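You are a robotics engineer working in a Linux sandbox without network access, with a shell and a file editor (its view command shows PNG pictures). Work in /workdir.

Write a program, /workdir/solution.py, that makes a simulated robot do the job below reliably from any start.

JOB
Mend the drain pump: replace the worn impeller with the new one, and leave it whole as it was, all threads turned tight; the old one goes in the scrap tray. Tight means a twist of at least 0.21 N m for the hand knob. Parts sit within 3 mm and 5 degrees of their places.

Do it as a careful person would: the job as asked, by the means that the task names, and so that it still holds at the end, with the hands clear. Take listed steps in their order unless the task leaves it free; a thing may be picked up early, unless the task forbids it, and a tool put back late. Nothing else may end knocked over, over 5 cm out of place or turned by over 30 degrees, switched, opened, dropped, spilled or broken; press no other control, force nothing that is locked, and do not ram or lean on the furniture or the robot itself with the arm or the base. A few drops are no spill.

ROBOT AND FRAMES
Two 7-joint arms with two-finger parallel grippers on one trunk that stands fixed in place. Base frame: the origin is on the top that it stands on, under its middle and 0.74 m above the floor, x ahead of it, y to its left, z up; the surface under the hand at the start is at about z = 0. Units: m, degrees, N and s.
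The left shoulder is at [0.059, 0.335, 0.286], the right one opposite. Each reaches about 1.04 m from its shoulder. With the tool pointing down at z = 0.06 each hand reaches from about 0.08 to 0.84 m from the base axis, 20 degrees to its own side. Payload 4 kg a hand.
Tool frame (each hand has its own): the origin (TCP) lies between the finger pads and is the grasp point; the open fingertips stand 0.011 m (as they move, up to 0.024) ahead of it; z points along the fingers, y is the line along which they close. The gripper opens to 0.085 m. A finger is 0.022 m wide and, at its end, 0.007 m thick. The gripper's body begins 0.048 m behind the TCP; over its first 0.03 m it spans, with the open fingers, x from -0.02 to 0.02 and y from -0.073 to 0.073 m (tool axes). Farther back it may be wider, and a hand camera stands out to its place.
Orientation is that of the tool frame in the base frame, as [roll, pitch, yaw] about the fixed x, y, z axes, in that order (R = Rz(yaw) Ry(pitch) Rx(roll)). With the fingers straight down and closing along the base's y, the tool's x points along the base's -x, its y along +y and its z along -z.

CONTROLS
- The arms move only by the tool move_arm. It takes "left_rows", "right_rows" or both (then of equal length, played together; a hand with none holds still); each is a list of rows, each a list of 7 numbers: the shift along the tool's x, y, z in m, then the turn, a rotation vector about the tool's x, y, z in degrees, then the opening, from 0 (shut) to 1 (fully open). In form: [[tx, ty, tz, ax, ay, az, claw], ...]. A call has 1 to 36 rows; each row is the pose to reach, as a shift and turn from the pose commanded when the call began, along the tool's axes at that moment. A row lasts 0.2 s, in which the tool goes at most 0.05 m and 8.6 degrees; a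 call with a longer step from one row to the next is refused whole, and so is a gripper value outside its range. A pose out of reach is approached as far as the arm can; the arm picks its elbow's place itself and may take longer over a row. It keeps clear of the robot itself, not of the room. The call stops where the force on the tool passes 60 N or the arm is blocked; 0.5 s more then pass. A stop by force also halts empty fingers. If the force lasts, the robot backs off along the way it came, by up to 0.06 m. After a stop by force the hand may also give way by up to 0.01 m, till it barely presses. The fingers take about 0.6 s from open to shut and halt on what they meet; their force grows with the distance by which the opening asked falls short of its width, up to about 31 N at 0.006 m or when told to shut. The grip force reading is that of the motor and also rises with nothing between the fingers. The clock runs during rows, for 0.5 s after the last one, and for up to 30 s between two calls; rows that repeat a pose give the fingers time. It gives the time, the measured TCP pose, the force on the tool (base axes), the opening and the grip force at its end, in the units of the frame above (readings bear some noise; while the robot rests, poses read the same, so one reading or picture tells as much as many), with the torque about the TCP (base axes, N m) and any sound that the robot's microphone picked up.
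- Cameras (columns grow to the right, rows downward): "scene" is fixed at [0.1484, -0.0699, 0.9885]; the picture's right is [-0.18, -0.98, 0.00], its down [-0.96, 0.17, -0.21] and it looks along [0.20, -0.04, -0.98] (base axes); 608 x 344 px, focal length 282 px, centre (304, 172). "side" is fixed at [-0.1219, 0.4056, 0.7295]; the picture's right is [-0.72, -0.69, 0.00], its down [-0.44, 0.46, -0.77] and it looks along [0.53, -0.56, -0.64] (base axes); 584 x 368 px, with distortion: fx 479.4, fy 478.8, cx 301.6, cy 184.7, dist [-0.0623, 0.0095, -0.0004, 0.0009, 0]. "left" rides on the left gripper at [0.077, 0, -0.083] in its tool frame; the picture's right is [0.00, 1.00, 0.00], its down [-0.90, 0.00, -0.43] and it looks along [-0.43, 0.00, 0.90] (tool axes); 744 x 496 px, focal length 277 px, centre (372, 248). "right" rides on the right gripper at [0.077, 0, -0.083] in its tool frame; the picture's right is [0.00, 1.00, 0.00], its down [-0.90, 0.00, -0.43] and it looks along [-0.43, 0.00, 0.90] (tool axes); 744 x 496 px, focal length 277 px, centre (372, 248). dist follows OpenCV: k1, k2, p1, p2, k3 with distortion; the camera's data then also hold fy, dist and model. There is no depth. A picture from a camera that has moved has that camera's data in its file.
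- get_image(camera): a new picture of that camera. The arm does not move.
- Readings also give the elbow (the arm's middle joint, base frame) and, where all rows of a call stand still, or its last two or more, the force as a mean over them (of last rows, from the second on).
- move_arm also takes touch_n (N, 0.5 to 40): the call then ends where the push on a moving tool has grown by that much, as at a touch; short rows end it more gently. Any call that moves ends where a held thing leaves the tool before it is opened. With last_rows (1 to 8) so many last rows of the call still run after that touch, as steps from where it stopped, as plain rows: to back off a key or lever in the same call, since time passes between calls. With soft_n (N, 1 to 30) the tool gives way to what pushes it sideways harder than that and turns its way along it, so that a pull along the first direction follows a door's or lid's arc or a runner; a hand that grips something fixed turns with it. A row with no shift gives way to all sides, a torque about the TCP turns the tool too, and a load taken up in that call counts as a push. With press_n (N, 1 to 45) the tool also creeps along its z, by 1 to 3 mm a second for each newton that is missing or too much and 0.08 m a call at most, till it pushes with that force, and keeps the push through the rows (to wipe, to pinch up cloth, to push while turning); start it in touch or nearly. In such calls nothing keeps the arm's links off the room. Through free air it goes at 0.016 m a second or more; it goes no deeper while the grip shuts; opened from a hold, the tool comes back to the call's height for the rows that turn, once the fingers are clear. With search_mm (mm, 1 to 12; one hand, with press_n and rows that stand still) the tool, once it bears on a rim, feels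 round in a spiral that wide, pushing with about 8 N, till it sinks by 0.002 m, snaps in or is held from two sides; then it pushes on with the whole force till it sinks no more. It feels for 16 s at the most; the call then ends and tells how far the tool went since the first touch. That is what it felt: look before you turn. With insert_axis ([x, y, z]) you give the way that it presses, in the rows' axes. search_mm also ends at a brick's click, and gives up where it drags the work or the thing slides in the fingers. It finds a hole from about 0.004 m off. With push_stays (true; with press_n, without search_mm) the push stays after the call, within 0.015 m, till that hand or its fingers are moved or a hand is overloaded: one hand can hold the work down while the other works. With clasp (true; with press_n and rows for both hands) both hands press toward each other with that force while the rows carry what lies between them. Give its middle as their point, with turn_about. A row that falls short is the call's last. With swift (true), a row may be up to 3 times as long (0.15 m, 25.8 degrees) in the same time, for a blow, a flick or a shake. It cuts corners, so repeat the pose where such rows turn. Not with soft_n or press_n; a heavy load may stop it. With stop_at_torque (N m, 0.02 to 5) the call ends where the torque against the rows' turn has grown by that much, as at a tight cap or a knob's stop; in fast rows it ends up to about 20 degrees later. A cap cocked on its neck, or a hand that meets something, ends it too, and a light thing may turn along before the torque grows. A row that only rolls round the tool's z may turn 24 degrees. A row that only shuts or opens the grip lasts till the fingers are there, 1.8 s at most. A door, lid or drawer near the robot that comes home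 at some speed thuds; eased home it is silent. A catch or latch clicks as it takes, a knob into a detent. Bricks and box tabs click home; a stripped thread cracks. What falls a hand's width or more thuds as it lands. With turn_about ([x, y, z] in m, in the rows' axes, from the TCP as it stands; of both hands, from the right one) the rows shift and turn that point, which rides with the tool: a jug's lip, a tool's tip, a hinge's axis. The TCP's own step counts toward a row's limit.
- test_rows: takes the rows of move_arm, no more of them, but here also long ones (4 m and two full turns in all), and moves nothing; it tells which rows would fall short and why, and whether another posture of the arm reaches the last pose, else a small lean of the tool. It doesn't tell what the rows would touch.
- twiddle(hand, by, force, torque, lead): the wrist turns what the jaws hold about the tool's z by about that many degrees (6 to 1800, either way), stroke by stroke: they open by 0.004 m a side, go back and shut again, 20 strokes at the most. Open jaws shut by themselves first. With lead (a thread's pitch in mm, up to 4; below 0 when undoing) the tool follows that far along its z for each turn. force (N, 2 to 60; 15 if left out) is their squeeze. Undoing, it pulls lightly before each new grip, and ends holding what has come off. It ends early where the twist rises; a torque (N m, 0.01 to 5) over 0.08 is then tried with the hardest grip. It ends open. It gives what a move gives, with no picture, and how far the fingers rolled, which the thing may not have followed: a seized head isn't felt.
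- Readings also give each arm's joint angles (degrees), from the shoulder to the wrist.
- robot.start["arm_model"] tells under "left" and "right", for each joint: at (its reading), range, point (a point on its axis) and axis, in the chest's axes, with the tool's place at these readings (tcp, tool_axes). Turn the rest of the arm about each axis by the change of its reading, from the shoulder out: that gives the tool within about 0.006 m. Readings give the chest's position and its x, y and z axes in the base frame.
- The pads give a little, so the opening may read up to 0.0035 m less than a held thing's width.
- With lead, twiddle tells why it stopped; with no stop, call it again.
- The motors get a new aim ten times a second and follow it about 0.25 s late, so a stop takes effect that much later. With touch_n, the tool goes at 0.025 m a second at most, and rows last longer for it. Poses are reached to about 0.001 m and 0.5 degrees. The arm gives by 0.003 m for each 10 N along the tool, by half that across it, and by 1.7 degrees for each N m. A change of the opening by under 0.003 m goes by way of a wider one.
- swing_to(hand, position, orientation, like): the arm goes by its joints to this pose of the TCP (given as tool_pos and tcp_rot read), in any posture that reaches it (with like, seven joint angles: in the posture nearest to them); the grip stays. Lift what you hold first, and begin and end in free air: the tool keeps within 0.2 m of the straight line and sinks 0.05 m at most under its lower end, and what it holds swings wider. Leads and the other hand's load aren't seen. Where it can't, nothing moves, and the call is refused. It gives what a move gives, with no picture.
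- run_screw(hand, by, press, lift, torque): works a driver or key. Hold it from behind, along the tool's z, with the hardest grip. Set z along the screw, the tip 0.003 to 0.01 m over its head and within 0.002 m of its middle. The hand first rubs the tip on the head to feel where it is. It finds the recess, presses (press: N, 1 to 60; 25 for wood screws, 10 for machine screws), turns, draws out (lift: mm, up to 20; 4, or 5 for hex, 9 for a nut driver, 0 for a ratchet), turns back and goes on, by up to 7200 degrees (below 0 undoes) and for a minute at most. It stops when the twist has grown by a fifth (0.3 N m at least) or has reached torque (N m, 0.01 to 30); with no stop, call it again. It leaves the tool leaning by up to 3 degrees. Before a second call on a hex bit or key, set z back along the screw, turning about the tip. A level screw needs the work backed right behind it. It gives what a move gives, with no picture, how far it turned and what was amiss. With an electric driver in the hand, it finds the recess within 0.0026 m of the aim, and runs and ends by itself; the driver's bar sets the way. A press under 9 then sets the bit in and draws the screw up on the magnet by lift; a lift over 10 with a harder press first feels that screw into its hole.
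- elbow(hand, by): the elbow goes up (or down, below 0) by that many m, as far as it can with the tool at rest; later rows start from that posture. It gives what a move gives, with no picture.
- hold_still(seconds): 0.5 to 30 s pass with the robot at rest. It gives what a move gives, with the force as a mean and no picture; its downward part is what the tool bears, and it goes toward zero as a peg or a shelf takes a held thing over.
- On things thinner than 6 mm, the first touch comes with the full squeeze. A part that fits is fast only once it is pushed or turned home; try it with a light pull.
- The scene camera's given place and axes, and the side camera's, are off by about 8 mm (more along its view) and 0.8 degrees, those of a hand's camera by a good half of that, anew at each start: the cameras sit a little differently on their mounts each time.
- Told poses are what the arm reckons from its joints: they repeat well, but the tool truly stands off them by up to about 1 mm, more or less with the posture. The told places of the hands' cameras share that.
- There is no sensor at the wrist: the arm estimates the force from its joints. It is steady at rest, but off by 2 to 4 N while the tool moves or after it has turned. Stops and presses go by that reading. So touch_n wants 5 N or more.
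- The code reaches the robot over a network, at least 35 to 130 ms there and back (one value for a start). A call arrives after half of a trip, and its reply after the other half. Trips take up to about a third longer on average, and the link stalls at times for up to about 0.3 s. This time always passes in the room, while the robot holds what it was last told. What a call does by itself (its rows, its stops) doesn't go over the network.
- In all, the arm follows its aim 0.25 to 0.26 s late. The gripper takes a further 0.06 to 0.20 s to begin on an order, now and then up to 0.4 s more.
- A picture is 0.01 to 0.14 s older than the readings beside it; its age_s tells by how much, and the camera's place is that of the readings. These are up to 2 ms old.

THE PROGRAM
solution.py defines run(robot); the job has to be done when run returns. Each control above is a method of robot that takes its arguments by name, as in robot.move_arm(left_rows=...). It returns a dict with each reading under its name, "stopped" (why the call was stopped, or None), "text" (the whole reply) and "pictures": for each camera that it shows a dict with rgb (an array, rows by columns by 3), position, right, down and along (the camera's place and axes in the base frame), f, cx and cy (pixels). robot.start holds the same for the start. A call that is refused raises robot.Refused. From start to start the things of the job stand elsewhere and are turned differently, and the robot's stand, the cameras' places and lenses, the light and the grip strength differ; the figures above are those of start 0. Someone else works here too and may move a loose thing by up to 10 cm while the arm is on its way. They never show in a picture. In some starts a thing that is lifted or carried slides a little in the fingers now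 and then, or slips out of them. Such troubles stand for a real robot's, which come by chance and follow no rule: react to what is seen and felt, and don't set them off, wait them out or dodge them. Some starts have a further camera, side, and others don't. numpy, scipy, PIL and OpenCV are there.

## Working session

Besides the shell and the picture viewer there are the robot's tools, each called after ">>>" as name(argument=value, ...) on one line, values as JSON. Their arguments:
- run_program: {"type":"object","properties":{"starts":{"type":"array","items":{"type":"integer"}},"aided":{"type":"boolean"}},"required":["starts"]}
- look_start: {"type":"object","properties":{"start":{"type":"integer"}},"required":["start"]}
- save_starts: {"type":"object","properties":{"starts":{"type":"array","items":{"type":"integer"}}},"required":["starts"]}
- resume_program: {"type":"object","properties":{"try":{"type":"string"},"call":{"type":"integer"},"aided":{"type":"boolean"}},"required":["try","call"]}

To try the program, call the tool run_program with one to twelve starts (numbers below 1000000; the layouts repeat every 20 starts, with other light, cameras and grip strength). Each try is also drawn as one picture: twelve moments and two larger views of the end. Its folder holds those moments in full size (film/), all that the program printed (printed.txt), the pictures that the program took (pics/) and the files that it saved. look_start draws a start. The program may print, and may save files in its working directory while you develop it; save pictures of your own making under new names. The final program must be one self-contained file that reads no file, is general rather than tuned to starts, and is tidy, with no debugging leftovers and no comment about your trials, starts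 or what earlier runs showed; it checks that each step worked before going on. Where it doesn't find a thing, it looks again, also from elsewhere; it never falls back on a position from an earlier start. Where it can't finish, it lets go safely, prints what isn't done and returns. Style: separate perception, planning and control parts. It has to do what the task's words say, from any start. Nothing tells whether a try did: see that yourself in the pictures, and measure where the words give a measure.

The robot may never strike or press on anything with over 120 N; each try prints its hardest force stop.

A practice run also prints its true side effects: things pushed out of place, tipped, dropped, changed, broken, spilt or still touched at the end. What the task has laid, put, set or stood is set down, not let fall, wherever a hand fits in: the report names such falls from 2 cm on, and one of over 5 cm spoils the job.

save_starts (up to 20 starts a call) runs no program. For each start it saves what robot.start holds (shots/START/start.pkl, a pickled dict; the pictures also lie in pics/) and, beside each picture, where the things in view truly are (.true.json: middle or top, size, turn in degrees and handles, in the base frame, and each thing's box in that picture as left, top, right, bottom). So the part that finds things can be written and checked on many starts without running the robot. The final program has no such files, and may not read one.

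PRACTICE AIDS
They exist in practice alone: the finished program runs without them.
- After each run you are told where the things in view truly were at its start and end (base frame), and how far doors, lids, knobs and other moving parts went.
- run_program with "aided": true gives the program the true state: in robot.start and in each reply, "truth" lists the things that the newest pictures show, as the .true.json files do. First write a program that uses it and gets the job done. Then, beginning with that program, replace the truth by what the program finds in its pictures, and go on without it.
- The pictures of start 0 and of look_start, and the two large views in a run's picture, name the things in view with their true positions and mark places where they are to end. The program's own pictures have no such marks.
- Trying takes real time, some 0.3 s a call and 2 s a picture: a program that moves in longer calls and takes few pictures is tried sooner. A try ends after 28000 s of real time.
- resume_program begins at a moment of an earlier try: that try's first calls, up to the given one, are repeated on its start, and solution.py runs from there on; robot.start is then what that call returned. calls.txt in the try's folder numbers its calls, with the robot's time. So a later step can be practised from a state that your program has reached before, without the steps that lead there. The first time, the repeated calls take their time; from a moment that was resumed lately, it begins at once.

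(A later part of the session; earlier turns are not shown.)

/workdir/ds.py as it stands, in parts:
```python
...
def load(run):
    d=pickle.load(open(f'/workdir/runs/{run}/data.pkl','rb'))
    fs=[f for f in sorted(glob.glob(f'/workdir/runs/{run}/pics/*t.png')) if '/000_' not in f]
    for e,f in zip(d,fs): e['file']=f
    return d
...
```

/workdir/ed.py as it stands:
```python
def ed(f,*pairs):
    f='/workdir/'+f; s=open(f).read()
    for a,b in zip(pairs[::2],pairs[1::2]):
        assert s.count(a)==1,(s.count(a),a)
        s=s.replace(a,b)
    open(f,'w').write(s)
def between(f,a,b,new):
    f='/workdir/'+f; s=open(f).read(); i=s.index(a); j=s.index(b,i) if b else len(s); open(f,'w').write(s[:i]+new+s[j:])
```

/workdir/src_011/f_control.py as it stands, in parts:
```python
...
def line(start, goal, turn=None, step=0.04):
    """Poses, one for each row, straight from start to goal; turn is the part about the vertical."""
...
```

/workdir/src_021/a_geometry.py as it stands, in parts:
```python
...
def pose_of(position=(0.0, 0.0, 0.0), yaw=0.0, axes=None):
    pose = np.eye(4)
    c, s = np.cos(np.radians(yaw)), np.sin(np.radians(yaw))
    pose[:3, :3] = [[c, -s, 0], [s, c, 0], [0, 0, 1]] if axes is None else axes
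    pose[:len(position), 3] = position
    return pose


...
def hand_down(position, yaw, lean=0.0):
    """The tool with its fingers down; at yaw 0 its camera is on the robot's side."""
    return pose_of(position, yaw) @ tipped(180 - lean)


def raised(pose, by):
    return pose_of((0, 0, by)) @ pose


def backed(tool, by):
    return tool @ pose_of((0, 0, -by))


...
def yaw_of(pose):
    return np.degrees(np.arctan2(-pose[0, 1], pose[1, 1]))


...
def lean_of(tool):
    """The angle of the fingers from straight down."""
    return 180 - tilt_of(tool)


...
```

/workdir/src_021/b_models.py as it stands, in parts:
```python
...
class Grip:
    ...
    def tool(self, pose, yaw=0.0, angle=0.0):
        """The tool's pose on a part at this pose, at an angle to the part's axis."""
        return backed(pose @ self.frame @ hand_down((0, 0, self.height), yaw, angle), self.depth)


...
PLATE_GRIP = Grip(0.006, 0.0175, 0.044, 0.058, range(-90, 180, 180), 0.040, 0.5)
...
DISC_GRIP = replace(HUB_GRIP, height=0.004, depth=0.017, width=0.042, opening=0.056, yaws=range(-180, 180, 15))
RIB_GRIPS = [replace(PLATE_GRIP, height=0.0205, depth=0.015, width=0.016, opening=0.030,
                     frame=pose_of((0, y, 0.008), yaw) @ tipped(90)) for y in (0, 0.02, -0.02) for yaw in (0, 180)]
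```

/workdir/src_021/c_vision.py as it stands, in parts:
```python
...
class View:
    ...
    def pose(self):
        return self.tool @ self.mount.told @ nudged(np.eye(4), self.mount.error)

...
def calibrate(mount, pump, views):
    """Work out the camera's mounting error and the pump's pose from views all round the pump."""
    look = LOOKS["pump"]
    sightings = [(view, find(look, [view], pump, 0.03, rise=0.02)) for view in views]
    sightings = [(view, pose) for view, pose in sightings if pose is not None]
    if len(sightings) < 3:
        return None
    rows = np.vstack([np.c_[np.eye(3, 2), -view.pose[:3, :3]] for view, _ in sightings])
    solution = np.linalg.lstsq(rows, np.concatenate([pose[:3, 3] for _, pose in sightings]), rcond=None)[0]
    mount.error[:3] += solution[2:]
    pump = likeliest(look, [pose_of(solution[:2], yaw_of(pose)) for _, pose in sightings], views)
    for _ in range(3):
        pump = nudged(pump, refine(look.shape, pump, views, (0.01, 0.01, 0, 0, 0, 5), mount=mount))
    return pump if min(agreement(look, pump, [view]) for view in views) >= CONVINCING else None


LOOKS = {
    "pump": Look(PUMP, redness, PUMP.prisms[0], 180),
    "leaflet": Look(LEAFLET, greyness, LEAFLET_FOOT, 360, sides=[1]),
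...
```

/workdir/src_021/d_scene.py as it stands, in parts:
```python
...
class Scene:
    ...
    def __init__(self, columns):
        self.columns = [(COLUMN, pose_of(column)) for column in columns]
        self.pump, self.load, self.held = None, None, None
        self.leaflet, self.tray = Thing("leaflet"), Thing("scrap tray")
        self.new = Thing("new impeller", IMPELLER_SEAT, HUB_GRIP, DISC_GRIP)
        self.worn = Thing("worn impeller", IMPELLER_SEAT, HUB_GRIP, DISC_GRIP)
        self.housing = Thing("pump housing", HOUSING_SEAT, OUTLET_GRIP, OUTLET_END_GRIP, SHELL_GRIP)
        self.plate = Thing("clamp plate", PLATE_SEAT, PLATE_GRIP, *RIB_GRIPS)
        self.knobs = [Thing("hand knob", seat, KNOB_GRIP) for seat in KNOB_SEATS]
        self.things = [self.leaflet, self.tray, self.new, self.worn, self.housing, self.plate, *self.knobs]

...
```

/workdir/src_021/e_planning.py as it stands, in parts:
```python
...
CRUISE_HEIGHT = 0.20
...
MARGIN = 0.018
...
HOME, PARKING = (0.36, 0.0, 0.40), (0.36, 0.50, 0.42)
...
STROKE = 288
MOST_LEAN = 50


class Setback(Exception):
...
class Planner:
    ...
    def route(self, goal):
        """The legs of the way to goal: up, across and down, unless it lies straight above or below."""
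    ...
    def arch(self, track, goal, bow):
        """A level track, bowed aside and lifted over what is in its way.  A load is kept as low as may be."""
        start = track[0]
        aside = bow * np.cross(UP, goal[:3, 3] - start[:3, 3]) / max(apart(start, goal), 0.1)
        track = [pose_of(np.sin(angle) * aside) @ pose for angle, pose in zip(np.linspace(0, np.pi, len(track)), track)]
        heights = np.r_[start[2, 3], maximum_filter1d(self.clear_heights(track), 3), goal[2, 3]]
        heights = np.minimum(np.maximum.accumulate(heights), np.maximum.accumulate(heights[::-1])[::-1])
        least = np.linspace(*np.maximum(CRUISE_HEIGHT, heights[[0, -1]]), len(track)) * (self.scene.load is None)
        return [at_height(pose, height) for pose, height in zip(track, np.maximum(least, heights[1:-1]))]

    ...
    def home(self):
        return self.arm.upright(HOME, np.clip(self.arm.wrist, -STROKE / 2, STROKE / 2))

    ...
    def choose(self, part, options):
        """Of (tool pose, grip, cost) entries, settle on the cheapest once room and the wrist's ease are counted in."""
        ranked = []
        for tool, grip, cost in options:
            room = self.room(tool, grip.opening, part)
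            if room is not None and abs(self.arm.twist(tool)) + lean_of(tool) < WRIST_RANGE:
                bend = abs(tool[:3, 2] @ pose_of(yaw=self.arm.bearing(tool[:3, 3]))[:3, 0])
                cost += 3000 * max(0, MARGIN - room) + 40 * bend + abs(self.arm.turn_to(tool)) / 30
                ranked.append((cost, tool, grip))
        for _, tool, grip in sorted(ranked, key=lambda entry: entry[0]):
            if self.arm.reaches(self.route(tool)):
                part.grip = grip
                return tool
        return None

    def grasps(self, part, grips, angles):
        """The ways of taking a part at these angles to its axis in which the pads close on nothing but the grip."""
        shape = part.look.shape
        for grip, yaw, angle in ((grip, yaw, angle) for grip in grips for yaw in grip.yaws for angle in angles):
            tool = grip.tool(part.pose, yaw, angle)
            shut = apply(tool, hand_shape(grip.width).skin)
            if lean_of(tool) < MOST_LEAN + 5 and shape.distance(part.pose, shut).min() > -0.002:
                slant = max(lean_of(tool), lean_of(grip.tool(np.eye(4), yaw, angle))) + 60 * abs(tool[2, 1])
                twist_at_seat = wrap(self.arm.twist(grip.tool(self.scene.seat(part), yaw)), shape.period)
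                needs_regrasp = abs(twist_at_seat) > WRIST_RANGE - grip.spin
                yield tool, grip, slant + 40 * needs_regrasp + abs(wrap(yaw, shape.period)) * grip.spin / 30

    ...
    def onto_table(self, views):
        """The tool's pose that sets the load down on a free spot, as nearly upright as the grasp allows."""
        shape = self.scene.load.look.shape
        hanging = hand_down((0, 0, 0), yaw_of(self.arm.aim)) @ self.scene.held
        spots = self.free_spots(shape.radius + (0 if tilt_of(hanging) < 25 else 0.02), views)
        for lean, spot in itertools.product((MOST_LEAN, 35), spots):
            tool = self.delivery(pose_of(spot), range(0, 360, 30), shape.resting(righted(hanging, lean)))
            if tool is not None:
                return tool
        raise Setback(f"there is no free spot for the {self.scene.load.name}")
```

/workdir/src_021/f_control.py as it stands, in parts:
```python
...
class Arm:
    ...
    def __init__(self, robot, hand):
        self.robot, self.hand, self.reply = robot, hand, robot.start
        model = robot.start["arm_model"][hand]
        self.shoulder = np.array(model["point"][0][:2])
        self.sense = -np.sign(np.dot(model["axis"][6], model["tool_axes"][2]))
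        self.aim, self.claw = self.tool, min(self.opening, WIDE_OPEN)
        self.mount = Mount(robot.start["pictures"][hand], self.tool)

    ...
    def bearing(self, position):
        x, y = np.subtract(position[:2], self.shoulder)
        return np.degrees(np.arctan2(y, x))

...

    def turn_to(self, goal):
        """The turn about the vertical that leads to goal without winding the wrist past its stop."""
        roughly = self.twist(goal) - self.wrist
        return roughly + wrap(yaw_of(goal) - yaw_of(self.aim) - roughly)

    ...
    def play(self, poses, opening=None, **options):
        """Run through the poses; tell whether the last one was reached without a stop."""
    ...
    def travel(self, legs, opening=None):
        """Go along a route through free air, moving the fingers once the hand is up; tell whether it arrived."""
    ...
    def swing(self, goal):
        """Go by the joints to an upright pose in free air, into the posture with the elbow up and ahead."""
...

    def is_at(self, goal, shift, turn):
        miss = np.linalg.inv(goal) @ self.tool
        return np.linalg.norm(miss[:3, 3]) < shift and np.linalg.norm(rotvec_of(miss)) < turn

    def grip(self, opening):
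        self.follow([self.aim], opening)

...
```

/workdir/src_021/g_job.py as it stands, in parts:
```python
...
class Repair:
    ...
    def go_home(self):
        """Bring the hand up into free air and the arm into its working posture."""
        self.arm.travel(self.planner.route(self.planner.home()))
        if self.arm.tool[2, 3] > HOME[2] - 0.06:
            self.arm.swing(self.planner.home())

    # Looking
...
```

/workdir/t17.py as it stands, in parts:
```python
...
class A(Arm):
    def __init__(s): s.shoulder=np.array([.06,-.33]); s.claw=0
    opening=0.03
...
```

```bash
cd /workdir && sed -n 225,335p runs/021_start17/log.txt | grep -v route | cut -c1-200 | sed 's/  */ /g'
```

```text
 390.2 travel 3 [440.5 -89.8 200.8] [-179.9, -0.2, 32.2] F [-4.0, -1.7, -0.8] op 0.0849 q [41, 25, 12, 96, -6, 60, 6]
 394.0 travel 16 [441. -89.7 200.4] [179.7, -0.1, 152.4] F [-1.2, -0.3, 0.7] op 0.0849 q [20, 26, -17, 95, 8, 60, 113]
 395.6 travel 5 [440.8 -89.8 119.5] [179.7, -0.1, 152.2] F [-2.1, -0.1, -1.0] op 0.0849 q [21, 33, -16, 101, 11, 47, 110]
 395.6 note hand knob (453.4 -97.4 8.9 y178.4 t62) err(8.4 -6.4 13.9 y-22) tilt 61
 395.6 sight_fallen hand knob True (453.4 -97.4 8.9 y178.4 t62) err(8.4 -6.4 13.9 y-22) tilt 61 a0.79 pic 15 7.7s
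 395.6 == take off hand knob 2
 395.6 choose None pic 15 0.0s
 395.6 choose (439.9 -83.7 32.8 y154.5 t154) pic 15 0.3s
 405.0 travel 3 [440.6 -90.1 200.3] [179.6, 0.0, 152.2] F [-1.7, 0.3, 0.5] op 0.0849 q [21, 26, -16, 95, 8, 60, 113]
 410.2 travel 23 [433.4 -72.6 200.2] [163.8, -20.0, -20.0] F [-2.6, 0.7, -1.5] op 0.0391 q [72, 33, 33, 92, 8, 65, -68]
 412.0 travel 6 [433.4 -71.8 59.8] [163.8, -19.9, -19.7] F [-3.2, -0.4, -1.5] op 0.0391 q [70, 47, 31, 99, 3, 46, -71]
 413.9 reach 7 [439.5 -82.5 33.5] [163.7, -19.9, -19.8] F [-0.9, 0.5, 4.1] op 0.0391 q [68, 50, 31, 101, 2, 42, -70]
 413.9 has_moved hand knob False err(8.4 -6.4 13.9 y-22) tilt 61 a0.64 pic 16 0.1s
 415.1 grip 1 [439.5 -83.4 33.9] [163.6, -20.0, -19.8] F [-1.3, -0.3, 6.0] op 0.0299 q [68, 50, 31, 101, 2, 42, -70]
 416.4 feel 4 [439.8 -82.9 48.3] [163.8, -19.9, -19.7] F [0.1, -0.1, -1.0] op 0.0299 q [69, 48, 31, 100, 3, 43, -70]
 416.4 unreachable right hand would fall short: row 8, 9, 10 (row 8: the arm would meet the robot's body; short by 0.013 m and 70.0 degrees; another posture of the arm r
 416.4 choose (280.6 147.3 27.8 y-145.5 t140) pic 16 0.3s
 418.7 travel 3 [440.3 -83.1 86.3] [163.8, -19.9, -19.8] F [-0.1, -0.1, -1.6] op 0.0299 q [69, 44, 32, 99, 4, 48, -69]
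 424.9 travel 28 [280.7 148.3 71.7] [179.9, 39.9, 34.1] F [-1.3, 0.1, -0.5] op 0.0299 q [57, 74, 0, 33, -15, 110, -23]
 426.0 travel 3 [280.9 147.6 63.4] [179.9, 39.9, 34.1] F [-1.3, -0.3, -1.1] op 0.0299 q [57, 74, 0, 34, -15, 109, -23]
 430.7 feel 21 [280.8 147.9 29.4] [179.9, 39.9, 34.1] F [0.5, 0.7, 1.2] op 0.0299 q [57, 77, 0, 34, -14, 106, -22] stopped in row 20 (right hand): the force on the tool changed by as much as wa
 431.7 gives 2 [280.8 148. 29.4] [-180.0, 40.0, 34.1] F [0.2, 0.0, 4.4] op 0.0299 q [57, 77, 0, 33, -14, 106, -22]
 432.4 gives 1 [280.8 148. 29.4] [-180.0, 39.9, 34.1] F [0.6, 0.9, 1.3] op 0.0299 q [57, 77, 0, 34, -14, 106, -22]
 432.4 sight_load hand knob (270.2 140.8 1.6 y-109.9 t0) err(1.2 0.8 1.6 y-1) tilt 1 a0.09 pic 17 0.4s
 432.4 note hand knob (270.2 140.8 0.0 y-109.9 t0) err(1.2 0.8 0.0 y-1) tilt 1
 433.9 grip 1 [281. 148. 29.5] [-180.0, 39.9, 34.4] F [1.0, 1.2, 0.3] op 0.0389 q [57, 77, 0, 33, -14, 106, -22]
 435.3 travel 4 [297. 158.5 67.5] [-180.0, 39.9, 34.4] F [0.5, 0.5, -1.0] op 0.0389 q [56, 79, -1, 22, -15, 116, -24]
 436.7 travel 4 [295.8 158. 102.1] [180.0, 39.6, 34.4] F [0.6, 0.5, 0.4] op 0.0389 q [53, 77, -20, 21, 1, 118, -29]
 437.5 travel 3 [295.2 156.7 117.3] [-179.4, 39.3, 34.3] F [2.7, 0.1, 0.5] op 0.0389 q [52, 76, -24, 23, 4, 117, -31]
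 438.6 travel 3 [295.7 155.2 131.6] [-179.2, 38.6, 34.4] F [1.3, 1.0, -0.1] op 0.0389 q [52, 74, -24, 25, 4, 117, -31]
 439.5 travel 2 [295.5 155.8 143.3] [-178.7, 38.3, 34.3] F [1.6, 0.9, -0.4] op 0.0389 q [51, 73, -24, 25, 3, 118, -32]
 439.5 note hand knob (269.6 139.6 0.0 y35.4 t0) err(-0.4 -0.4 0.0 y0) tilt 0
 439.5 sight hand knob True (269.6 139.6 0.0 y35.4 t0) err(-0.4 -0.4 0.0 y0) tilt 0 a0.80 pic 20 0.4s
 440.9 travel 2 [295.7 154.7 152.7] [-178.5, 37.7, 34.3] F [0.7, 1.5, -0.5] op 0.0389 q [51, 71, -24, 26, 3, 117, -32]
 441.8 travel 2 [294.7 154.7 161.5] [-178.5, 37.6, 34.3] F [-0.3, 1.3, 0.9] op 0.0389 q [51, 71, -24, 26, 3, 118, -32]
 442.7 travel 1 [296.7 155.2 172.6] [-177.8, 36.6, 34.2] F [0.1, -0.7, -0.6] op 0.0389 q [50, 69, -29, 27, 6, 117, -34]
 442.7 note hand knob (269.7 139.7 0.6 y35.4 t1) err(-0.3 -0.3 0.6 y0) tilt 0
 442.7 sight_fallen hand knob True (269.7 139.7 0.0 y35.4 t0) err(-0.3 -0.3 0.0 y0) tilt 0 a0.85 pic 23 8.6s
 442.7 == take off the clamp plate
 442.7 unreachable right hand would fall short: row 1 (row 1: joint 6 at its end (1 is at the shoulder); short by 0.017 m and 1.0 degrees; another posture of the arm rea
 442.7 unreachable right hand would fall short: row 1 (row 1: joint 6 at its end (1 is at the shoulder); short by 0.017 m and 1.0 degrees; another posture of the arm rea
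 442.7 choose None pic 23 0.1s
 442.7 unreachable right hand would fall short: row 1 (row 1: joint 6 at its end (1 is at the shoulder); short by 0.017 m and 1.0 degrees; another posture of the arm rea
 442.7 unreachable right hand would fall short: row 1 (row 1: joint 6 at its end (1 is at the shoulder); short by 0.017 m and 1.0 degrees; another posture of the arm rea
 442.7 unreachable right hand would fall short: row 1 (row 1: joint 6 at its end (1 is at the shoulder); short by 0.017 m and 1.0 degrees; another posture of the arm rea
 442.7 unreachable right hand would fall short: row 1 (row 1: joint 6 at its end (1 is at the shoulder); short by 0.017 m and 1.0 degrees; another posture of the arm rea
 442.7 unreachable right hand would fall short: row 1 (row 1: joint 6 at its end (1 is at the shoulder); short by 0.017 m and 1.0 degrees; another posture of the arm rea
 442.7 unreachable right hand would fall short: row 1 (row 1: joint 6 at its end (1 is at the shoulder); short by 0.017 m and 1.0 degrees; another posture of the arm rea
 442.7 unreachable right hand would fall short: row 1 (row 1: joint 6 at its end (1 is at the shoulder); short by 0.017 m and 1.0 degrees; another posture of the arm rea
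 442.7 unreachable right hand would fall short: row 1 (row 1: joint 6 at its end (1 is at the shoulder); short by 0.017 m and 1.0 degrees; another posture of the arm rea
 442.7 unreachable right hand would fall short: row 1 (row 1: joint 6 at its end (1 is at the shoulder); short by 0.017 m and 1.0 degrees; another posture of the arm rea
 442.7 unreachable right hand would fall short: row 1 (row 1: joint 6 at its end (1 is at the shoulder); short by 0.017 m and 1.0 degrees; another posture of the arm rea
 442.7 unreachable right hand would fall short: row 1 (row 1: joint 6 at its end (1 is at the shoulder); short by 0.017 m and 1.0 degrees; another posture of the arm rea
 442.7 unreachable right hand would fall short: row 1, 2 (row 1: joint 6 at its end (1 is at the shoulder); short by 0.017 m and 1.0 degrees; another posture of the arm 
 442.7 unreachable right hand would fall short: row 1 (row 1: joint 6 at its end (1 is at the shoulder); short by 0.017 m and 1.0 degrees; another posture of the arm rea
 442.7 unreachable right hand would fall short: row 1, 2, 3 (row 1: joint 6 at its end (1 is at the shoulder); short by 0.017 m and 1.0 degrees; another posture of the a
 442.7 unreachable right hand would fall short: row 1 (row 1: joint 6 at its end (1 is at the shoulder); short by 0.017 m and 1.0 degrees; another posture of the arm rea
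 442.7 unreachable right hand would fall short: row 1, 2, 3, 4 (row 1: joint 6 at its end (1 is at the shoulder); short by 0.017 m and 1.0 degrees; another posture of th
 442.7 choose None pic 23 1.1s
 442.7 Setback: the hand can't get at the clamp plate
 454.7 travel 3 [297.5 155.6 183.1] [-177.2, 36.3, 34.5] F [0.4, -0.2, -0.5] op 0.0389 q [50, 69, -29, 26, 6, 118, -34]
 455.5 travel 1 [298. 155.4 192.3] [-177.1, 35.6, 34.1] F [0.7, -0.1, -0.8] op 0.0389 q [50, 68, -29, 27, 5, 118, -34]
 458.1 travel 6 [357.2 -2.6 391.4] [-179.5, -0.7, 13.8] F [2.3, 1.3, -0.9] op 0.0389 q [31, 19, -25, 70, 8, 92, -41]
 460.0 travel 3 [357.3 -2.5 391.3] [-179.4, -0.7, 13.8] F [2.1, 0.9, -1.0] op 0.0389 q [31, 19, -25, 70, 8, 92, -41]
 462.0 swing 0 [359.8 0.1 400.1] [180.0, 0.1, 6.9] F [1.7, 1.1, -0.1] op 0.0389 q [48, 18, 0, 67, 0, 95, -40]
 462.8 travel 1 [359.8 -0.2 400.3] [180.0, 0.1, 6.9] F [1.4, 1.0, 0.1] op 0.0389 q [48, 18, 0, 67, 0, 94, -40]
 465.4 travel 10 [325.3 -0.7 199.5] [180.0, -0.2, -69.1] F [1.9, -0.3, 0.5] op 0.0849 q [60, 22, 12, 100, -5, 58, -115]
 466.5 travel 3 [325.3 -0.7 199.6] [-179.9, -0.2, -68.9] F [1.9, -0.1, 0.1] op 0.0849 q [60, 22, 12, 101, -5, 58, -115]
 467.5 travel 1 [325.3 -0.7 199.6] [-179.9, -0.2, -68.9] F [2.1, -0.4, 0.4] op 0.0849 q [60, 22, 12, 101, -5, 58, -115]
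 471.3 travel 16 [325.3 -0.7 199.3] [179.7, 0.0, 51.2] F [1.8, 1.1, -0.8] op 0.0849 q [40, 23, -16, 100, 8, 58, -7]
 472.4 travel 3 [325.5 -0.7 199.6] [179.7, 0.0, 51.0] F [2.1, 1.0, -1.2] op 0.0849 q [40, 23, -16, 100, 7, 58, -7]
 473.4 travel 1 [325.4 -0.7 199.6] [179.7, 0.0, 51.0] F [1.9, 0.8, -1.2] op 0.0849 q [40, 23, -16, 100, 7, 58, -7]
 477.2 travel 16 [325. -0.4 199.2] [-179.8, 0.3, 171.1] F [3.7, 0.5, 1.4] op 0.0849 q [21, 29, -44, 99, 23, 62, 98]
 478.3 travel 3 [325.1 -0.2 199.3] [-179.8, 0.4, 170.9] F [3.6, 0.3, 1.7] op 0.0849 q [21, 29, -44, 99, 23, 62, 98]
 478.3 note clamp plate (324.3 0.1 100.1 y-0.1 t0) err(0.3 -0.9 0.1 y-0) tilt 0
 478.3 sight clamp plate True (324.8 -0.3 99.8 y-0.1 t0) seated err(0.8 -1.3 -0.2 y-0) tilt 0 a0.73 pic 26 0.9s
```

```bash
cd /workdir && python - <<'E'
import pickle,numpy as np
np.set_printoptions(suppress=True,precision=3)
s=pickle.load(open('shots/0/start.pkl','rb'))
m=s['arm_model']['right']
for k,v in m.items(): print(k,np.array(v))
print(s['chest position'])
P=np.array(m['point']); print(np.linalg.norm(np.diff(np.vstack([P,m['tcp']]),axis=0),axis=1))
E
sed -n 192,258p runs/021_start15/log.txt | grep -v route | cut -c1-170 | sed 's/  */ /g' | tail -22
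```

```text
at [-37.86  29.64 -74.66  82.35  28.45  89.01 144.95]
range [[-175.  175.]
 [-126.  126.]
 [-175.  175.]
 [   2.  145.]
 [-175.  175.]
 [-117.  117.]
 [-175.  175.]]
point [[ 0.06  -0.33  -0.128]
 [ 0.057 -0.334  0.   ]
 [ 0.135 -0.403  0.183]
 [ 0.214 -0.462  0.369]
 [ 0.381 -0.338  0.369]
 [ 0.468 -0.277  0.367]
 [ 0.468 -0.277  0.2  ]]
axis [[ 0.     0.     1.   ]
 [ 0.614  0.79   0.   ]
 [-0.391  0.303 -0.869]
 [-0.499  0.723  0.477]
 [-0.819 -0.574  0.014]
 [-0.575  0.819  0.001]
 [-0.002 -0.002  1.   ]]
slides [False False False False False False False]
tcp [ 0.469 -0.276  0.058]
tool_axes [[-1.    -0.    -0.002]
 [-0.     1.     0.002]
 [ 0.002  0.002 -1.   ]]
[0.0, -0.0001, 0.2856]
[0.128 0.211 0.211 0.209 0.106 0.168 0.142]
 390.2 choose (225.1 90.1 26.4 y-76.6 t132) pic 15 0.7s
 401.6 travel 3 [222.4 103.9 199.8] [179.6, 0.1, -170.6] F [-2.3, -1.5, 1.0] op 0.0849 q [53, 29, -24, 92, 13, 62, 109]
 405.1 travel 13 [230.8 68.2 200. ] [-177.7, -47.6, 101.6] F [-4.0, 0.2, 1.7] op 0.0391 q [-1, 28, -50, 131, -74, 21, 129]
 407.6 travel 6 [230.5 68.9 46.9] [-177.7, -47.6, 101.7] F [-2.3, -0.2, 2.6] op 0.0391 q [-7, 82, -71, 135, -48, -30, 131]
 409.5 reach 7 [225. 90.4 25.8] [-177.6, -47.6, 101.7] F [-1.7, 0.9, -1.6] op 0.0391 q [-3, 86, -71, 132, -44, -34, 130]
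 409.5 has_moved hand knob False err(0.5 1.0 25.4 y-36) tilt 180 a0.58 pic 16 0.1s
 410.7 grip 1 [225.1 90.7 25.9] [-177.6, -47.6, 101.7] F [-1.1, 0.5, -1.6] op 0.0301 q [-3, 86, -71, 132, -44, -34, 130]
 412.0 feel 4 [225.4 90.5 41.2] [-177.7, -47.6, 101.7] F [1.4, 1.7, -1.4] op 0.0301 q [-3, 83, -72, 133, -47, -32, 129]
 412.0 choose None pic 16 0.1s
 412.0 choose None pic 16 0.1s
 412.0 choose None pic 16 0.1s
 412.0 choose None pic 16 0.1s
 412.0 choose None pic 16 0.1s
 412.0 choose None pic 16 0.1s
 412.0 choose None pic 16 0.1s
 412.0 choose None pic 16 0.1s
 412.0 choose None pic 16 0.1s
 412.0 choose None pic 16 0.0s
 412.0 choose (423.3 81.0 33.4 y-106.6 t145) pic 16 0.1s
 414.6 travel 3 [225.2 89.8 78.1] [-177.7, -47.5, 101.7] F [-1.2, 0.3, 0.4] op 0.0301 q [-4, 76, -74, 133, -53, -29, 129]
 418.4 travel 16 [409.4 80.8 82.6] [-179.9, 29.4, 75.2] F [-1.7, -0.7, 0.8] op 0.0381 q [38, 81, -77, 42, -108, -117, 175]
 420.5 travel 0 [410. 81. 82.4] [180.0, 29.3, 75.1] F [-0.7, 0.3, 0.3] op 0.0381 q [38, 81, -77, 42, -108, -117, 175]
```

```bash
cd /workdir && python - <<'E'
from ed import *
ed('src/f_control.py',
'''        self.shoulder = np.array(model["point"][0][:2])
''','''        self.shoulder = np.array(model["point"][0][:2])
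        self.shoulder_height = robot.start["chest position"][2] + model["point"][1][2]
        self.links = np.linalg.norm(np.diff([*model["point"][1::2], model["tcp"]], axis=0), axis=1)
''',
'''    def turn_to(self, goal):
''','''    def bend(self, tool):
        """How far the hand is bent down from the forearm at this pose, with the elbow up."""
        upper_arm, forearm, hand = self.links
        wrist = backed(tool, hand)[:3, 3]
        out, up = np.linalg.norm(wrist[:2] - self.shoulder), wrist[2] - self.shoulder_height
        cosine = (out ** 2 + up ** 2 + forearm ** 2 - upper_arm ** 2) / (2 * forearm * np.hypot(out, up))
        fingers = (pose_of(yaw=-self.bearing(wrist)) @ tool)[:3, 2]
        return 90 + np.degrees(np.arctan2(up, out) - np.arccos(np.clip(cosine, -1, 1)) - np.arctan2(fingers[0], -fingers[2]))

    def turn_to(self, goal):
''',
'''    def is_at(self, goal, shift, turn):
''','''    def straighten(self):
        """Gently rise a little and lean less, which takes the wrist off its stops."""
        self.play(line(self.aim, raised(hand_down(self.aim[:3, 3], yaw_of(self.aim)), 0.05)), touch_n=10)
        self.aim = self.tool

    def is_at(self, goal, shift, turn):
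''')
ed('src/e_planning.py',
'''        least = np.linspace(*np.maximum(CRUISE_HEIGHT, heights[[0, -1]]), len(track)) * (self.scene.load is None)
''','''        ends = [max(pose[2, 3], CRUISE_HEIGHT * (lean_of(pose) < 30)) for pose in (start, goal)]
        least = np.linspace(*ends, len(track)) * (self.scene.load is None)
''',
'''                bend = abs(tool[:3, 2] @ pose_of(yaw=self.arm.bearing(tool[:3, 3]))[:3, 0])
                cost += 3000 * max(0, MARGIN - room) + 40 * bend + abs(self.arm.turn_to(tool)) / 30
''','''                strain = max(0, abs(self.arm.bend(tool) - EASY_BEND) - 30)
                cost += 0.6 / (min(room, MARGIN) + 0.004) + 3 * strain + abs(self.arm.turn_to(tool)) / 30
''',
'''MOST_LEAN = 50
''','''MOST_LEAN = 50
EASY_BEND = 65
''',
'''                slant = max(lean_of(tool), lean_of(grip.tool(np.eye(4), yaw, angle))) + 60 * abs(tool[2, 1])
''','''                askew = lean_of(grip.tool(np.eye(4), yaw, angle))
                slant = max(lean_of(tool), askew) + 2 * max(0, askew - 40) + 60 * abs(tool[2, 1])
''',
'itertools.product((MOST_LEAN, 35), spots)','itertools.product((MOST_LEAN, 42, 35), spots)')
ed('src/g_job.py',
'''        self.arm.travel(self.planner.route(self.planner.home()))
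        if self.arm.tool[2, 3] > HOME[2] - 0.06:
            self.arm.swing(self.planner.home())
''','''        for _ in range(3):
            self.arm.travel(self.planner.route(self.planner.home()))
            if self.arm.tool[2, 3] > HOME[2] - 0.06:
                self.arm.swing(self.planner.home())
                return
            self.arm.straighten()
''')
ed('src/b_models.py',
'''RIB_GRIPS = [''','''OFF_MIDDLE_GRIPS = [replace(PLATE_GRIP, frame=pose_of((0, y, 0))) for y in (0.022, -0.022)]
RIB_GRIPS = [''')
ed('src/d_scene.py','PLATE_GRIP, *RIB_GRIPS)','PLATE_GRIP, *OFF_MIDDLE_GRIPS, *RIB_GRIPS)')
ed('t17.py','s.claw=0','s.claw=0; s.shoulder_height=.286; s.links=(.422,.315,.31)')
E
./build.sh final; cat dev.py | head -20; python - <<'E'
from t17 import *
a=A()
def T(p,r): return pose_of(np.array(p)/1000,axes=Rotation.from_euler('xyz',r,degrees=True).as_matrix())
print(a.bend(T([280.8,148,29.4],[180,40,34.1])),106, a.bend(T([359.8,0,400],[180,0,7])),95,a.bend(T([225,90.4,25.8],[-177.6,-47.6,101.7])),-34,a.bend(T([439.5,-82.5,33.5],[163.7,-19.9,-19.8])),42, a.bend(T([300,-100,30],[180,0,0])))
E
python t25.py
```

```text
1566 solution.py
import sys,glob,numpy as np,cv2
from ds import *
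for f in sorted(glob.glob('/workdir/src/[a-z]_*.py')): exec(compile(open(f).read(),f,'exec'))
np.set_printoptions(precision=2,suppress=True,linewidth=200)
def mkview(e,mount):
    return View(pic(e),pose_of(e['pos'],axes=e['R']),mount,[(hand_shape(e['op']),pose_of(e['pos'],axes=e['R']))])
def tr(e,name): return [t for t in e['truth'] if t['name']==name]
def draw(view,items,box=None,sc=4):
    im=view.rgb.astype(np.uint8)
    P=[view.outline(s,p)[1] for s,p in items]
    if box is None:
        A=np.vstack(P); lo=np.maximum(A.min(0)-12,0).astype(int); hi=np.minimum(A.max(0)+12,im.shape[1::-1]).astype(int)
    else: lo,hi=np.array(box[:2]),np.array(box[2:])
    if sc>50: sc=sc/max(hi-lo)
    im=cv2.resize(im[lo[1]:hi[1],lo[0]:hi[0]],None,fx=sc,fy=sc,interpolation=cv2.INTER_CUBIC)
    for p in P:
        for u in (p-lo+0.5)*sc-0.5: cv2.circle(im,tuple(np.round(u).astype(int)),1,(0,255,0),-1)
    return im
def sheet(ims,out,cols=3):
    h=max(i.shape[0] for i in ims); w=max(i.shape[1] for i in ims)
106.48066374516678 106 94.20093578942874 95 -31.85433116622154 -34 42.604281351255295 42 18.60084282808701
plate tilt 67 grip 8 lean 30 held 90 roll 0.39 room 3.1 -> lean 50 tilt 40 twist -101 [ 0.51 -0.11  0.06] 1.0s
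plate tilt 0 grip 0 lean 0 held 0 roll 0.00 room 49.0 -> lean 0 tilt 0 twist -151 [ 0.22 -0.04  0.02] 0.2s
plate tilt 0 grip 0 lean 0 held 0 roll 0.00 room 24.5 -> lean 0 tilt 0 twist -31 [ 0.22 -0.04  0.02] 0.1s
plate tilt 0 grip 0 lean 0 held 0 roll 0.00 room 25.8 -> lean 0 tilt 0 twist -91 [ 0.22 -0.04  0.02] 0.2s
plate tilt 12 grip 0 lean 12 held 0 roll 0.00 room 26.0 -> lean 0 tilt 0 twist -61 [ 0.22 -0.04  0.02] 0.1s
plate tilt 12 grip 0 lean 12 held 0 roll -0.00 room 30.2 -> lean 0 tilt 0 twist -121 [ 0.22 -0.04  0.02] 0.2s
plate tilt 12 grip 0 lean 12 held 0 roll -0.00 room 15.4 -> lean 0 tilt 0 twist -1 [ 0.22 -0.04  0.02] 0.2s
plate tilt 30 grip 0 lean 30 held 0 roll 0.00 room 29.1 -> lean 0 tilt 0 twist -61 [ 0.22 -0.04  0.02] 0.2s
plate tilt 30 grip 0 lean 30 held 0 roll 0.00 room 8.3 -> lean 0 tilt 0 twist -121 [ 0.22 -0.04  0.02] 0.2s
plate tilt 30 grip 0 lean 30 held 0 roll 0.00 room 36.7 -> lean 0 tilt 0 twist -1 [ 0.22 -0.04  0.02] 0.2s
plate tilt 45 grip 8 lean 52 held 90 roll 0.71 room 4.2 -> lean 50 tilt 40 twist -67 [ 0.18 -0.04  0.05] 0.7s
plate tilt 45 grip 8 lean 48 held 90 roll -0.71 room 20.1 -> lean 50 tilt 40 twist 5 [ 0.24 -0.07  0.06] 0.7s
plate tilt 45 grip 6 lean 46 held 90 roll 0.71 room 13.3 -> lean 50 tilt 40 twist -34 [ 0.21 -0.03  0.05] 0.6s
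plate tilt 80 grip 4 lean 22 held 90 roll -0.17 room 29.6 -> lean 50 tilt 40 twist 4 [ 0.24 -0.07  0.06] 0.9s
plate tilt 80 grip 4 lean 14 held 90 roll -0.17 room 41.3 -> lean 50 tilt 40 twist 4 [ 0.23 -0.08  0.05] 0.8s
plate tilt 80 grip 4 lean 14 held 90 roll 0.17 room 23.9 -> lean 50 tilt 40 twist -35 [ 0.19 -0.04  0.05] 0.9s
plate tilt 170 grip 2 lean 40 held 130 roll 0.00 room 21.6 -> lean 50 tilt 80 twist 91 [ 0.22 -0.07  0.05] 0.7s
plate tilt 170 grip 2 lean 30 held 140 roll 0.00 room 23.9 -> lean 50 tilt 90 twist -59 [ 0.23 -0.06  0.05] 0.7s
plate tilt 170 grip 1 lean 0 held 170 roll 0.00 room 16.0 -> lean 50 tilt 120 twist 29 [ 0.21 -0.06  0.08] 0.6s
plate tilt 90 grip 4 lean 20 held 90 roll 0.00 room 22.5 -> lean 50 tilt 40 twist 4 [ 0.24 -0.07  0.06] 0.8s
plate tilt 90 grip 4 lean 10 held 90 roll 0.00 room 34.0 -> lean 50 tilt 40 twist 4 [ 0.23 -0.08  0.05] 0.8s
plate tilt 90 grip 4 lean 20 held 90 roll 0.00 room 40.4 -> lean 50 tilt 40 twist -36 [ 0.19 -0.04  0.06] 0.8s
housing tilt 0 grip 0 lean 0 held 0 roll 0.00 room 33.6 -> lean 0 tilt 0 twist 118 [ 0.22 -0.03  0.07] 0.3s
housing tilt 0 grip 0 lean 0 held 0 roll 0.00 room 42.5 -> lean 0 tilt 0 twist -122 [ 0.22 -0.03  0.07] 0.2s
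housing tilt 0 grip 0 lean 0 held 0 roll 0.00 room 27.0 -> lean 0 tilt 0 twist -2 [ 0.22 -0.03  0.07] 0.2s
housing tilt 90 grip 2 lean 41 held 50 roll 0.14 room 16.4 -> lean 50 tilt 0 twist 92 [ 0.23 -0.06  0.04] 1.5s
housing tilt 90 grip 2 lean 54 held 40 roll -0.39 room 20.8 -> lean 40 tilt 0 twist -59 [ 0.23 -0.05  0.04] 1.5s
housing tilt 90 grip 2 lean 39 held 80 roll -0.62 room 21.8 -> lean 50 tilt 30 twist -58 [ 0.24 -0.05  0.05] 1.4s
housing tilt 90 grip 2 lean 41 held 50 roll -0.14 room 21.4 -> lean 50 tilt 0 twist 92 [ 0.23 -0.06  0.04] 1.3s
housing tilt 90 grip 1 lean 45 held 50 roll -0.37 room 14.5 -> lean 50 tilt 0 twist -58 [ 0.23 -0.05  0.07] 1.4s
housing tilt 90 grip 0 lean 22 held 90 roll -0.37 room 28.9 -> lean 50 tilt 40 twist 59 [ 0.22 -0.05  0.07] 1.4s
housing tilt 121 grip 0 lean 31 held 90 roll 0.00 room 31.5 -> lean 50 tilt 40 twist 90 [ 0.22 -0.05  0.07] 0.8s
housing tilt 121 grip 1 lean 43 held 80 roll -0.22 room 5.3 -> lean 50 tilt 30 twist -82 [ 0.22 -0.05  0.08] 0.9s
housing tilt 121 grip 2 lean 53 held 90 roll -0.61 room 19.0 -> lean 50 tilt 40 twist -60 [ 0.24 -0.05  0.05] 1.0s
worn tilt 0 grip 0 lean 0 held 0 roll 0.00 room 28.5 -> lean 0 tilt 0 twist -132 [0.23 0.18 0.04] 0.2s
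worn tilt 0 grip 0 lean 0 held 0 roll 0.00 room 33.8 -> lean 0 tilt 0 twist 48 [0.23 0.18 0.04] 0.2s
worn tilt 0 grip 0 lean 0 held 0 roll 0.00 room 28.2 -> lean 0 tilt 0 twist -132 [0.23 0.18 0.04] 0.2s
worn tilt 121 grip 1 lean 41 held 80 roll -0.00 room 14.0 -> lean 50 tilt 30 twist 95 [ 0.27 -0.04  0.02] 1.0s
worn tilt 121 grip 1 lean 53 held 70 roll -0.22 room 12.2 -> lean 42 tilt 28 twist -77 [ 0.26 -0.04  0.03] 1.5s
worn tilt 121 grip 1 lean 29 held 110 roll -0.43 room 28.9 -> lean 42 tilt 68 twist 76 [ 0.24 -0.02  0.03] 1.4s
worn tilt 121 grip 1 lean 41 held 80 roll 0.00 room 13.0 -> lean 50 tilt 30 twist 95 [ 0.27 -0.04  0.02] 0.9s
worn tilt 121 grip 1 lean 53 held 70 roll -0.22 room 9.7 -> lean 42 tilt 28 twist -77 [ 0.26 -0.04  0.03] 1.3s
worn tilt 121 grip 1 lean 13 held 120 roll -0.22 room 10.0 -> lean 42 tilt 78 twist -76 [ 0.27 -0.04  0.03] 1.3s
knob tilt 0 grip 0 lean 0 held 0 roll 0.00 room 30.6 -> lean 0 tilt 0 twist 55 [0.23 0.16 0.03] 0.3s
knob tilt 0 grip 0 lean 0 held 0 roll 0.00 room 25.6 -> lean 0 tilt 0 twist 61 [0.23 0.16 0.03] 0.3s
knob tilt 0 grip 0 lean 0 held 0 roll 0.00 room 29.7 -> lean 0 tilt 0 twist 97 [0.23 0.16 0.03] 0.3s
knob tilt 61 grip 0 lean 31 held 30 roll 0.00 room 28.1 -> lean 30 tilt 0 twist -123 [ 0.23 -0.    0.03] 0.4s
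knob tilt 61 grip 0 lean 21 held 40 roll 0.00 room 15.9 -> lean 40 tilt 0 twist -90 [ 0.24 -0.02  0.03] 0.4s
knob tilt 61 grip 0 lean 11 held 50 roll 0.00 room 11.9 -> lean 42 tilt 8 twist -90 [ 0.24 -0.02  0.03] 0.9s
knob tilt 90 grip 0 lean 40 held 50 roll 0.00 room 8.1 -> lean 50 tilt 0 twist 90 [ 0.24 -0.02  0.03] 0.4s
knob tilt 90 grip 0 lean 20 held 70 roll -0.00 room 18.3 -> lean 42 tilt 28 twist -90 [ 0.24 -0.02  0.03] 1.0s
knob tilt 90 grip 0 lean 10 held 80 roll -0.00 room 10.4 -> lean 42 tilt 38 twist -90 [ 0.24 -0.02  0.03] 1.0s
knob tilt 180 grip 0 lean 50 held 130 roll 0.00 room 20.6 -> lean 42 tilt 88 twist 80 [ 0.22 -0.    0.03] 1.5s
knob tilt 180 grip 0 lean 50 held 130 roll -0.00 room 21.4 -> lean 42 tilt 88 twist -90 [ 0.24 -0.02  0.03] 1.6s
knob tilt 180 grip 0 lean 50 held 130 roll -0.00 room 23.9 -> lean 42 tilt 88 twist 68 [ 0.22 -0.    0.03] 1.5s
```

```bash
cd /workdir && python - <<'E'
from ed import *
ed('src/e_planning.py',
'''                strain = max(0, abs(self.arm.bend(tool) - EASY_BEND) - 30)
                cost += 0.6 / (min(room, MARGIN) + 0.004) + 3 * strain + abs(self.arm.turn_to(tool)) / 30
''','''                strain = abs((self.arm.bend(tool) - EASY_BEND) / 15) ** 3
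                cost += 0.6 / (min(room, MARGIN) + 0.004) + strain + abs(self.arm.turn_to(tool)) / 30
''','EASY_BEND = 65','EASY_BEND = 55')
ed('src/f_control.py',
'''        fingers = (pose_of(yaw=-self.bearing(wrist)) @ tool)[:3, 2]
        return 90 + np.degrees(np.arctan2(up, out) - np.arccos(np.clip(cosine, -1, 1)) - np.arctan2(fingers[0], -fingers[2]))
''','''        forearm_slope = np.arctan2(up, out) - np.arccos(np.clip(cosine, -1, 1))
        x, _, z = (pose_of(yaw=-self.bearing(wrist)) @ tool)[:3, 2]
        return 90 + np.degrees(forearm_slope - np.arctan2(x, -z))
''')
E
python t25.py | grep -v 'tilt 0 grip'; python t17.py; ./build.sh dev e9.py
```

```text
plate tilt 67 grip 8 lean 30 held 90 roll 0.39 room 3.1 -> lean 50 tilt 40 twist -73 [ 0.49 -0.1   0.06] 1.0s
plate tilt 12 grip 0 lean 12 held 0 roll 0.00 room 26.0 -> lean 0 tilt 0 twist -61 [ 0.22 -0.04  0.02] 0.1s
plate tilt 12 grip 0 lean 12 held 0 roll -0.00 room 30.2 -> lean 0 tilt 0 twist -121 [ 0.22 -0.04  0.02] 0.2s
plate tilt 12 grip 0 lean 12 held 0 roll -0.00 room 15.4 -> lean 0 tilt 0 twist -1 [ 0.22 -0.04  0.02] 0.1s
plate tilt 30 grip 0 lean 30 held 0 roll 0.00 room 29.1 -> lean 0 tilt 0 twist -61 [ 0.22 -0.04  0.02] 0.1s
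plate tilt 30 grip 0 lean 30 held 0 roll 0.00 room 8.3 -> lean 0 tilt 0 twist -121 [ 0.22 -0.04  0.02] 0.2s
plate tilt 30 grip 0 lean 30 held 0 roll 0.00 room 36.7 -> lean 0 tilt 0 twist -1 [ 0.22 -0.04  0.02] 0.1s
plate tilt 45 grip 8 lean 52 held 90 roll 0.71 room 4.2 -> lean 50 tilt 40 twist -37 [ 0.18 -0.06  0.05] 0.9s
plate tilt 45 grip 8 lean 46 held 90 roll -0.71 room 19.5 -> lean 50 tilt 40 twist 4 [ 0.24 -0.06  0.05] 0.7s
plate tilt 45 grip 6 lean 46 held 90 roll 0.71 room 13.3 -> lean 50 tilt 40 twist -34 [ 0.21 -0.03  0.05] 0.6s
plate tilt 80 grip 4 lean 22 held 90 roll -0.17 room 29.6 -> lean 50 tilt 40 twist 4 [ 0.24 -0.07  0.06] 0.8s
plate tilt 80 grip 4 lean 22 held 90 roll -0.17 room 29.8 -> lean 50 tilt 40 twist 4 [ 0.23 -0.08  0.06] 0.8s
plate tilt 80 grip 8 lean 31 held 90 roll 0.17 room 31.3 -> lean 50 tilt 40 twist -37 [ 0.18 -0.06  0.05] 1.1s
plate tilt 170 grip 2 lean 40 held 130 roll 0.00 room 21.6 -> lean 50 tilt 80 twist 91 [ 0.22 -0.07  0.05] 0.6s
plate tilt 170 grip 2 lean 30 held 140 roll 0.00 room 23.9 -> lean 50 tilt 90 twist -59 [ 0.23 -0.06  0.05] 0.7s
plate tilt 170 grip 1 lean 10 held 160 roll -0.00 room 30.6 -> lean 50 tilt 110 twist -90 [ 0.22 -0.06  0.09] 0.6s
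plate tilt 90 grip 4 lean 20 held 90 roll 0.00 room 22.5 -> lean 50 tilt 40 twist 4 [ 0.24 -0.07  0.06] 0.8s
plate tilt 90 grip 6 lean 20 held 90 roll 0.00 room 29.8 -> lean 50 tilt 40 twist 3 [ 0.22 -0.09  0.05] 0.8s
plate tilt 90 grip 4 lean 40 held 90 roll 0.00 room 19.1 -> lean 50 tilt 40 twist -36 [ 0.19 -0.05  0.06] 0.8s
housing tilt 90 grip 2 lean 41 held 50 roll -0.12 room 21.9 -> lean 50 tilt 0 twist 92 [ 0.23 -0.06  0.04] 1.4s
housing tilt 90 grip 2 lean 54 held 40 roll -0.39 room 20.8 -> lean 40 tilt 0 twist -59 [ 0.23 -0.05  0.04] 1.4s
housing tilt 90 grip 1 lean 47 held 60 roll -0.62 room 12.9 -> lean 50 tilt 10 twist -89 [ 0.23 -0.05  0.07] 1.4s
housing tilt 90 grip 2 lean 41 held 50 roll -0.14 room 21.4 -> lean 50 tilt 0 twist 92 [ 0.23 -0.06  0.04] 1.3s
housing tilt 90 grip 1 lean 45 held 50 roll -0.37 room 14.5 -> lean 50 tilt 0 twist -58 [ 0.23 -0.05  0.07] 1.4s
housing tilt 90 grip 1 lean 29 held 70 roll -0.37 room 21.7 -> lean 50 tilt 20 twist -89 [ 0.23 -0.05  0.08] 1.5s
housing tilt 121 grip 0 lean 31 held 90 roll 0.00 room 31.5 -> lean 50 tilt 40 twist 90 [ 0.22 -0.05  0.07] 0.9s
housing tilt 121 grip 1 lean 43 held 80 roll -0.22 room 5.3 -> lean 50 tilt 30 twist -82 [ 0.22 -0.05  0.08] 1.0s
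housing tilt 121 grip 2 lean 53 held 90 roll -0.61 room 19.0 -> lean 50 tilt 40 twist -60 [ 0.24 -0.05  0.05] 1.0s
worn tilt 121 grip 1 lean 41 held 80 roll -0.00 room 14.0 -> lean 50 tilt 30 twist 95 [ 0.27 -0.04  0.02] 1.1s
worn tilt 121 grip 1 lean 53 held 70 roll -0.22 room 12.2 -> lean 42 tilt 28 twist -77 [ 0.26 -0.04  0.03] 1.4s
worn tilt 121 grip 1 lean 17 held 110 roll -0.22 room 18.3 -> lean 42 tilt 68 twist -77 [ 0.27 -0.04  0.03] 1.4s
worn tilt 121 grip 1 lean 41 held 80 roll 0.00 room 13.0 -> lean 50 tilt 30 twist 95 [ 0.27 -0.04  0.02] 0.9s
worn tilt 121 grip 1 lean 53 held 70 roll -0.22 room 9.7 -> lean 42 tilt 28 twist -77 [ 0.26 -0.04  0.03] 1.3s
worn tilt 121 grip 1 lean 17 held 110 roll -0.22 room 17.7 -> lean 42 tilt 68 twist -77 [ 0.27 -0.04  0.03] 1.2s
knob tilt 61 grip 0 lean 31 held 30 roll 0.00 room 28.1 -> lean 30 tilt 0 twist -123 [ 0.23 -0.    0.03] 0.4s
knob tilt 61 grip 0 lean 21 held 40 roll 0.00 room 15.9 -> lean 40 tilt 0 twist -90 [ 0.24 -0.02  0.03] 0.4s
knob tilt 61 grip 0 lean 11 held 50 roll 0.00 room 11.9 -> lean 42 tilt 8 twist -90 [ 0.24 -0.02  0.03] 1.0s
knob tilt 90 grip 0 lean 40 held 50 roll 0.00 room 8.1 -> lean 50 tilt 0 twist 90 [ 0.24 -0.02  0.03] 0.4s
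knob tilt 90 grip 0 lean 20 held 70 roll -0.00 room 18.3 -> lean 42 tilt 28 twist -90 [ 0.24 -0.02  0.03] 1.1s
knob tilt 90 grip 0 lean 10 held 80 roll -0.00 room 10.4 -> lean 42 tilt 38 twist -90 [ 0.24 -0.02  0.03] 1.1s
knob tilt 180 grip 0 lean 50 held 130 roll 0.00 room 20.6 -> lean 42 tilt 88 twist 80 [ 0.22 -0.    0.03] 1.6s
knob tilt 180 grip 0 lean 50 held 130 roll -0.00 room 21.4 -> lean 42 tilt 88 twist -90 [ 0.24 -0.02  0.03] 1.6s
knob tilt 180 grip 0 lean 50 held 130 roll -0.00 room 23.9 -> lean 42 tilt 88 twist 68 [ 0.22 -0.    0.03] 1.6s
188 188 180 209 177 t1.0
188 188 180 209 177 t1.1
174 188 180 209 177 t1.0
174 188 180 209 177 t1.0
188 188 180 209 177 t1.1
188 174 240 209 177 t2.5
188 174 180 209 177 t1.2
174 188 180 209 177 t1.0
188 188 180 209 177 t1.8
188 188 180 209 177 t1.2
188 174 180 209 177 t2.2
188 188 180 209 177 t1.1
188 188 180 209 177 t1.1
188 188 180 209 177 t1.0
188 188 180 209 177 t1.1
188 174 180 209 177 t1.2
188 188 180 209 177 t1.1
174 188 180 209 177 t0.9
188 188 180 209 177 t1.0
188 174 180 209 177 t1.1
1657 solution.py
```

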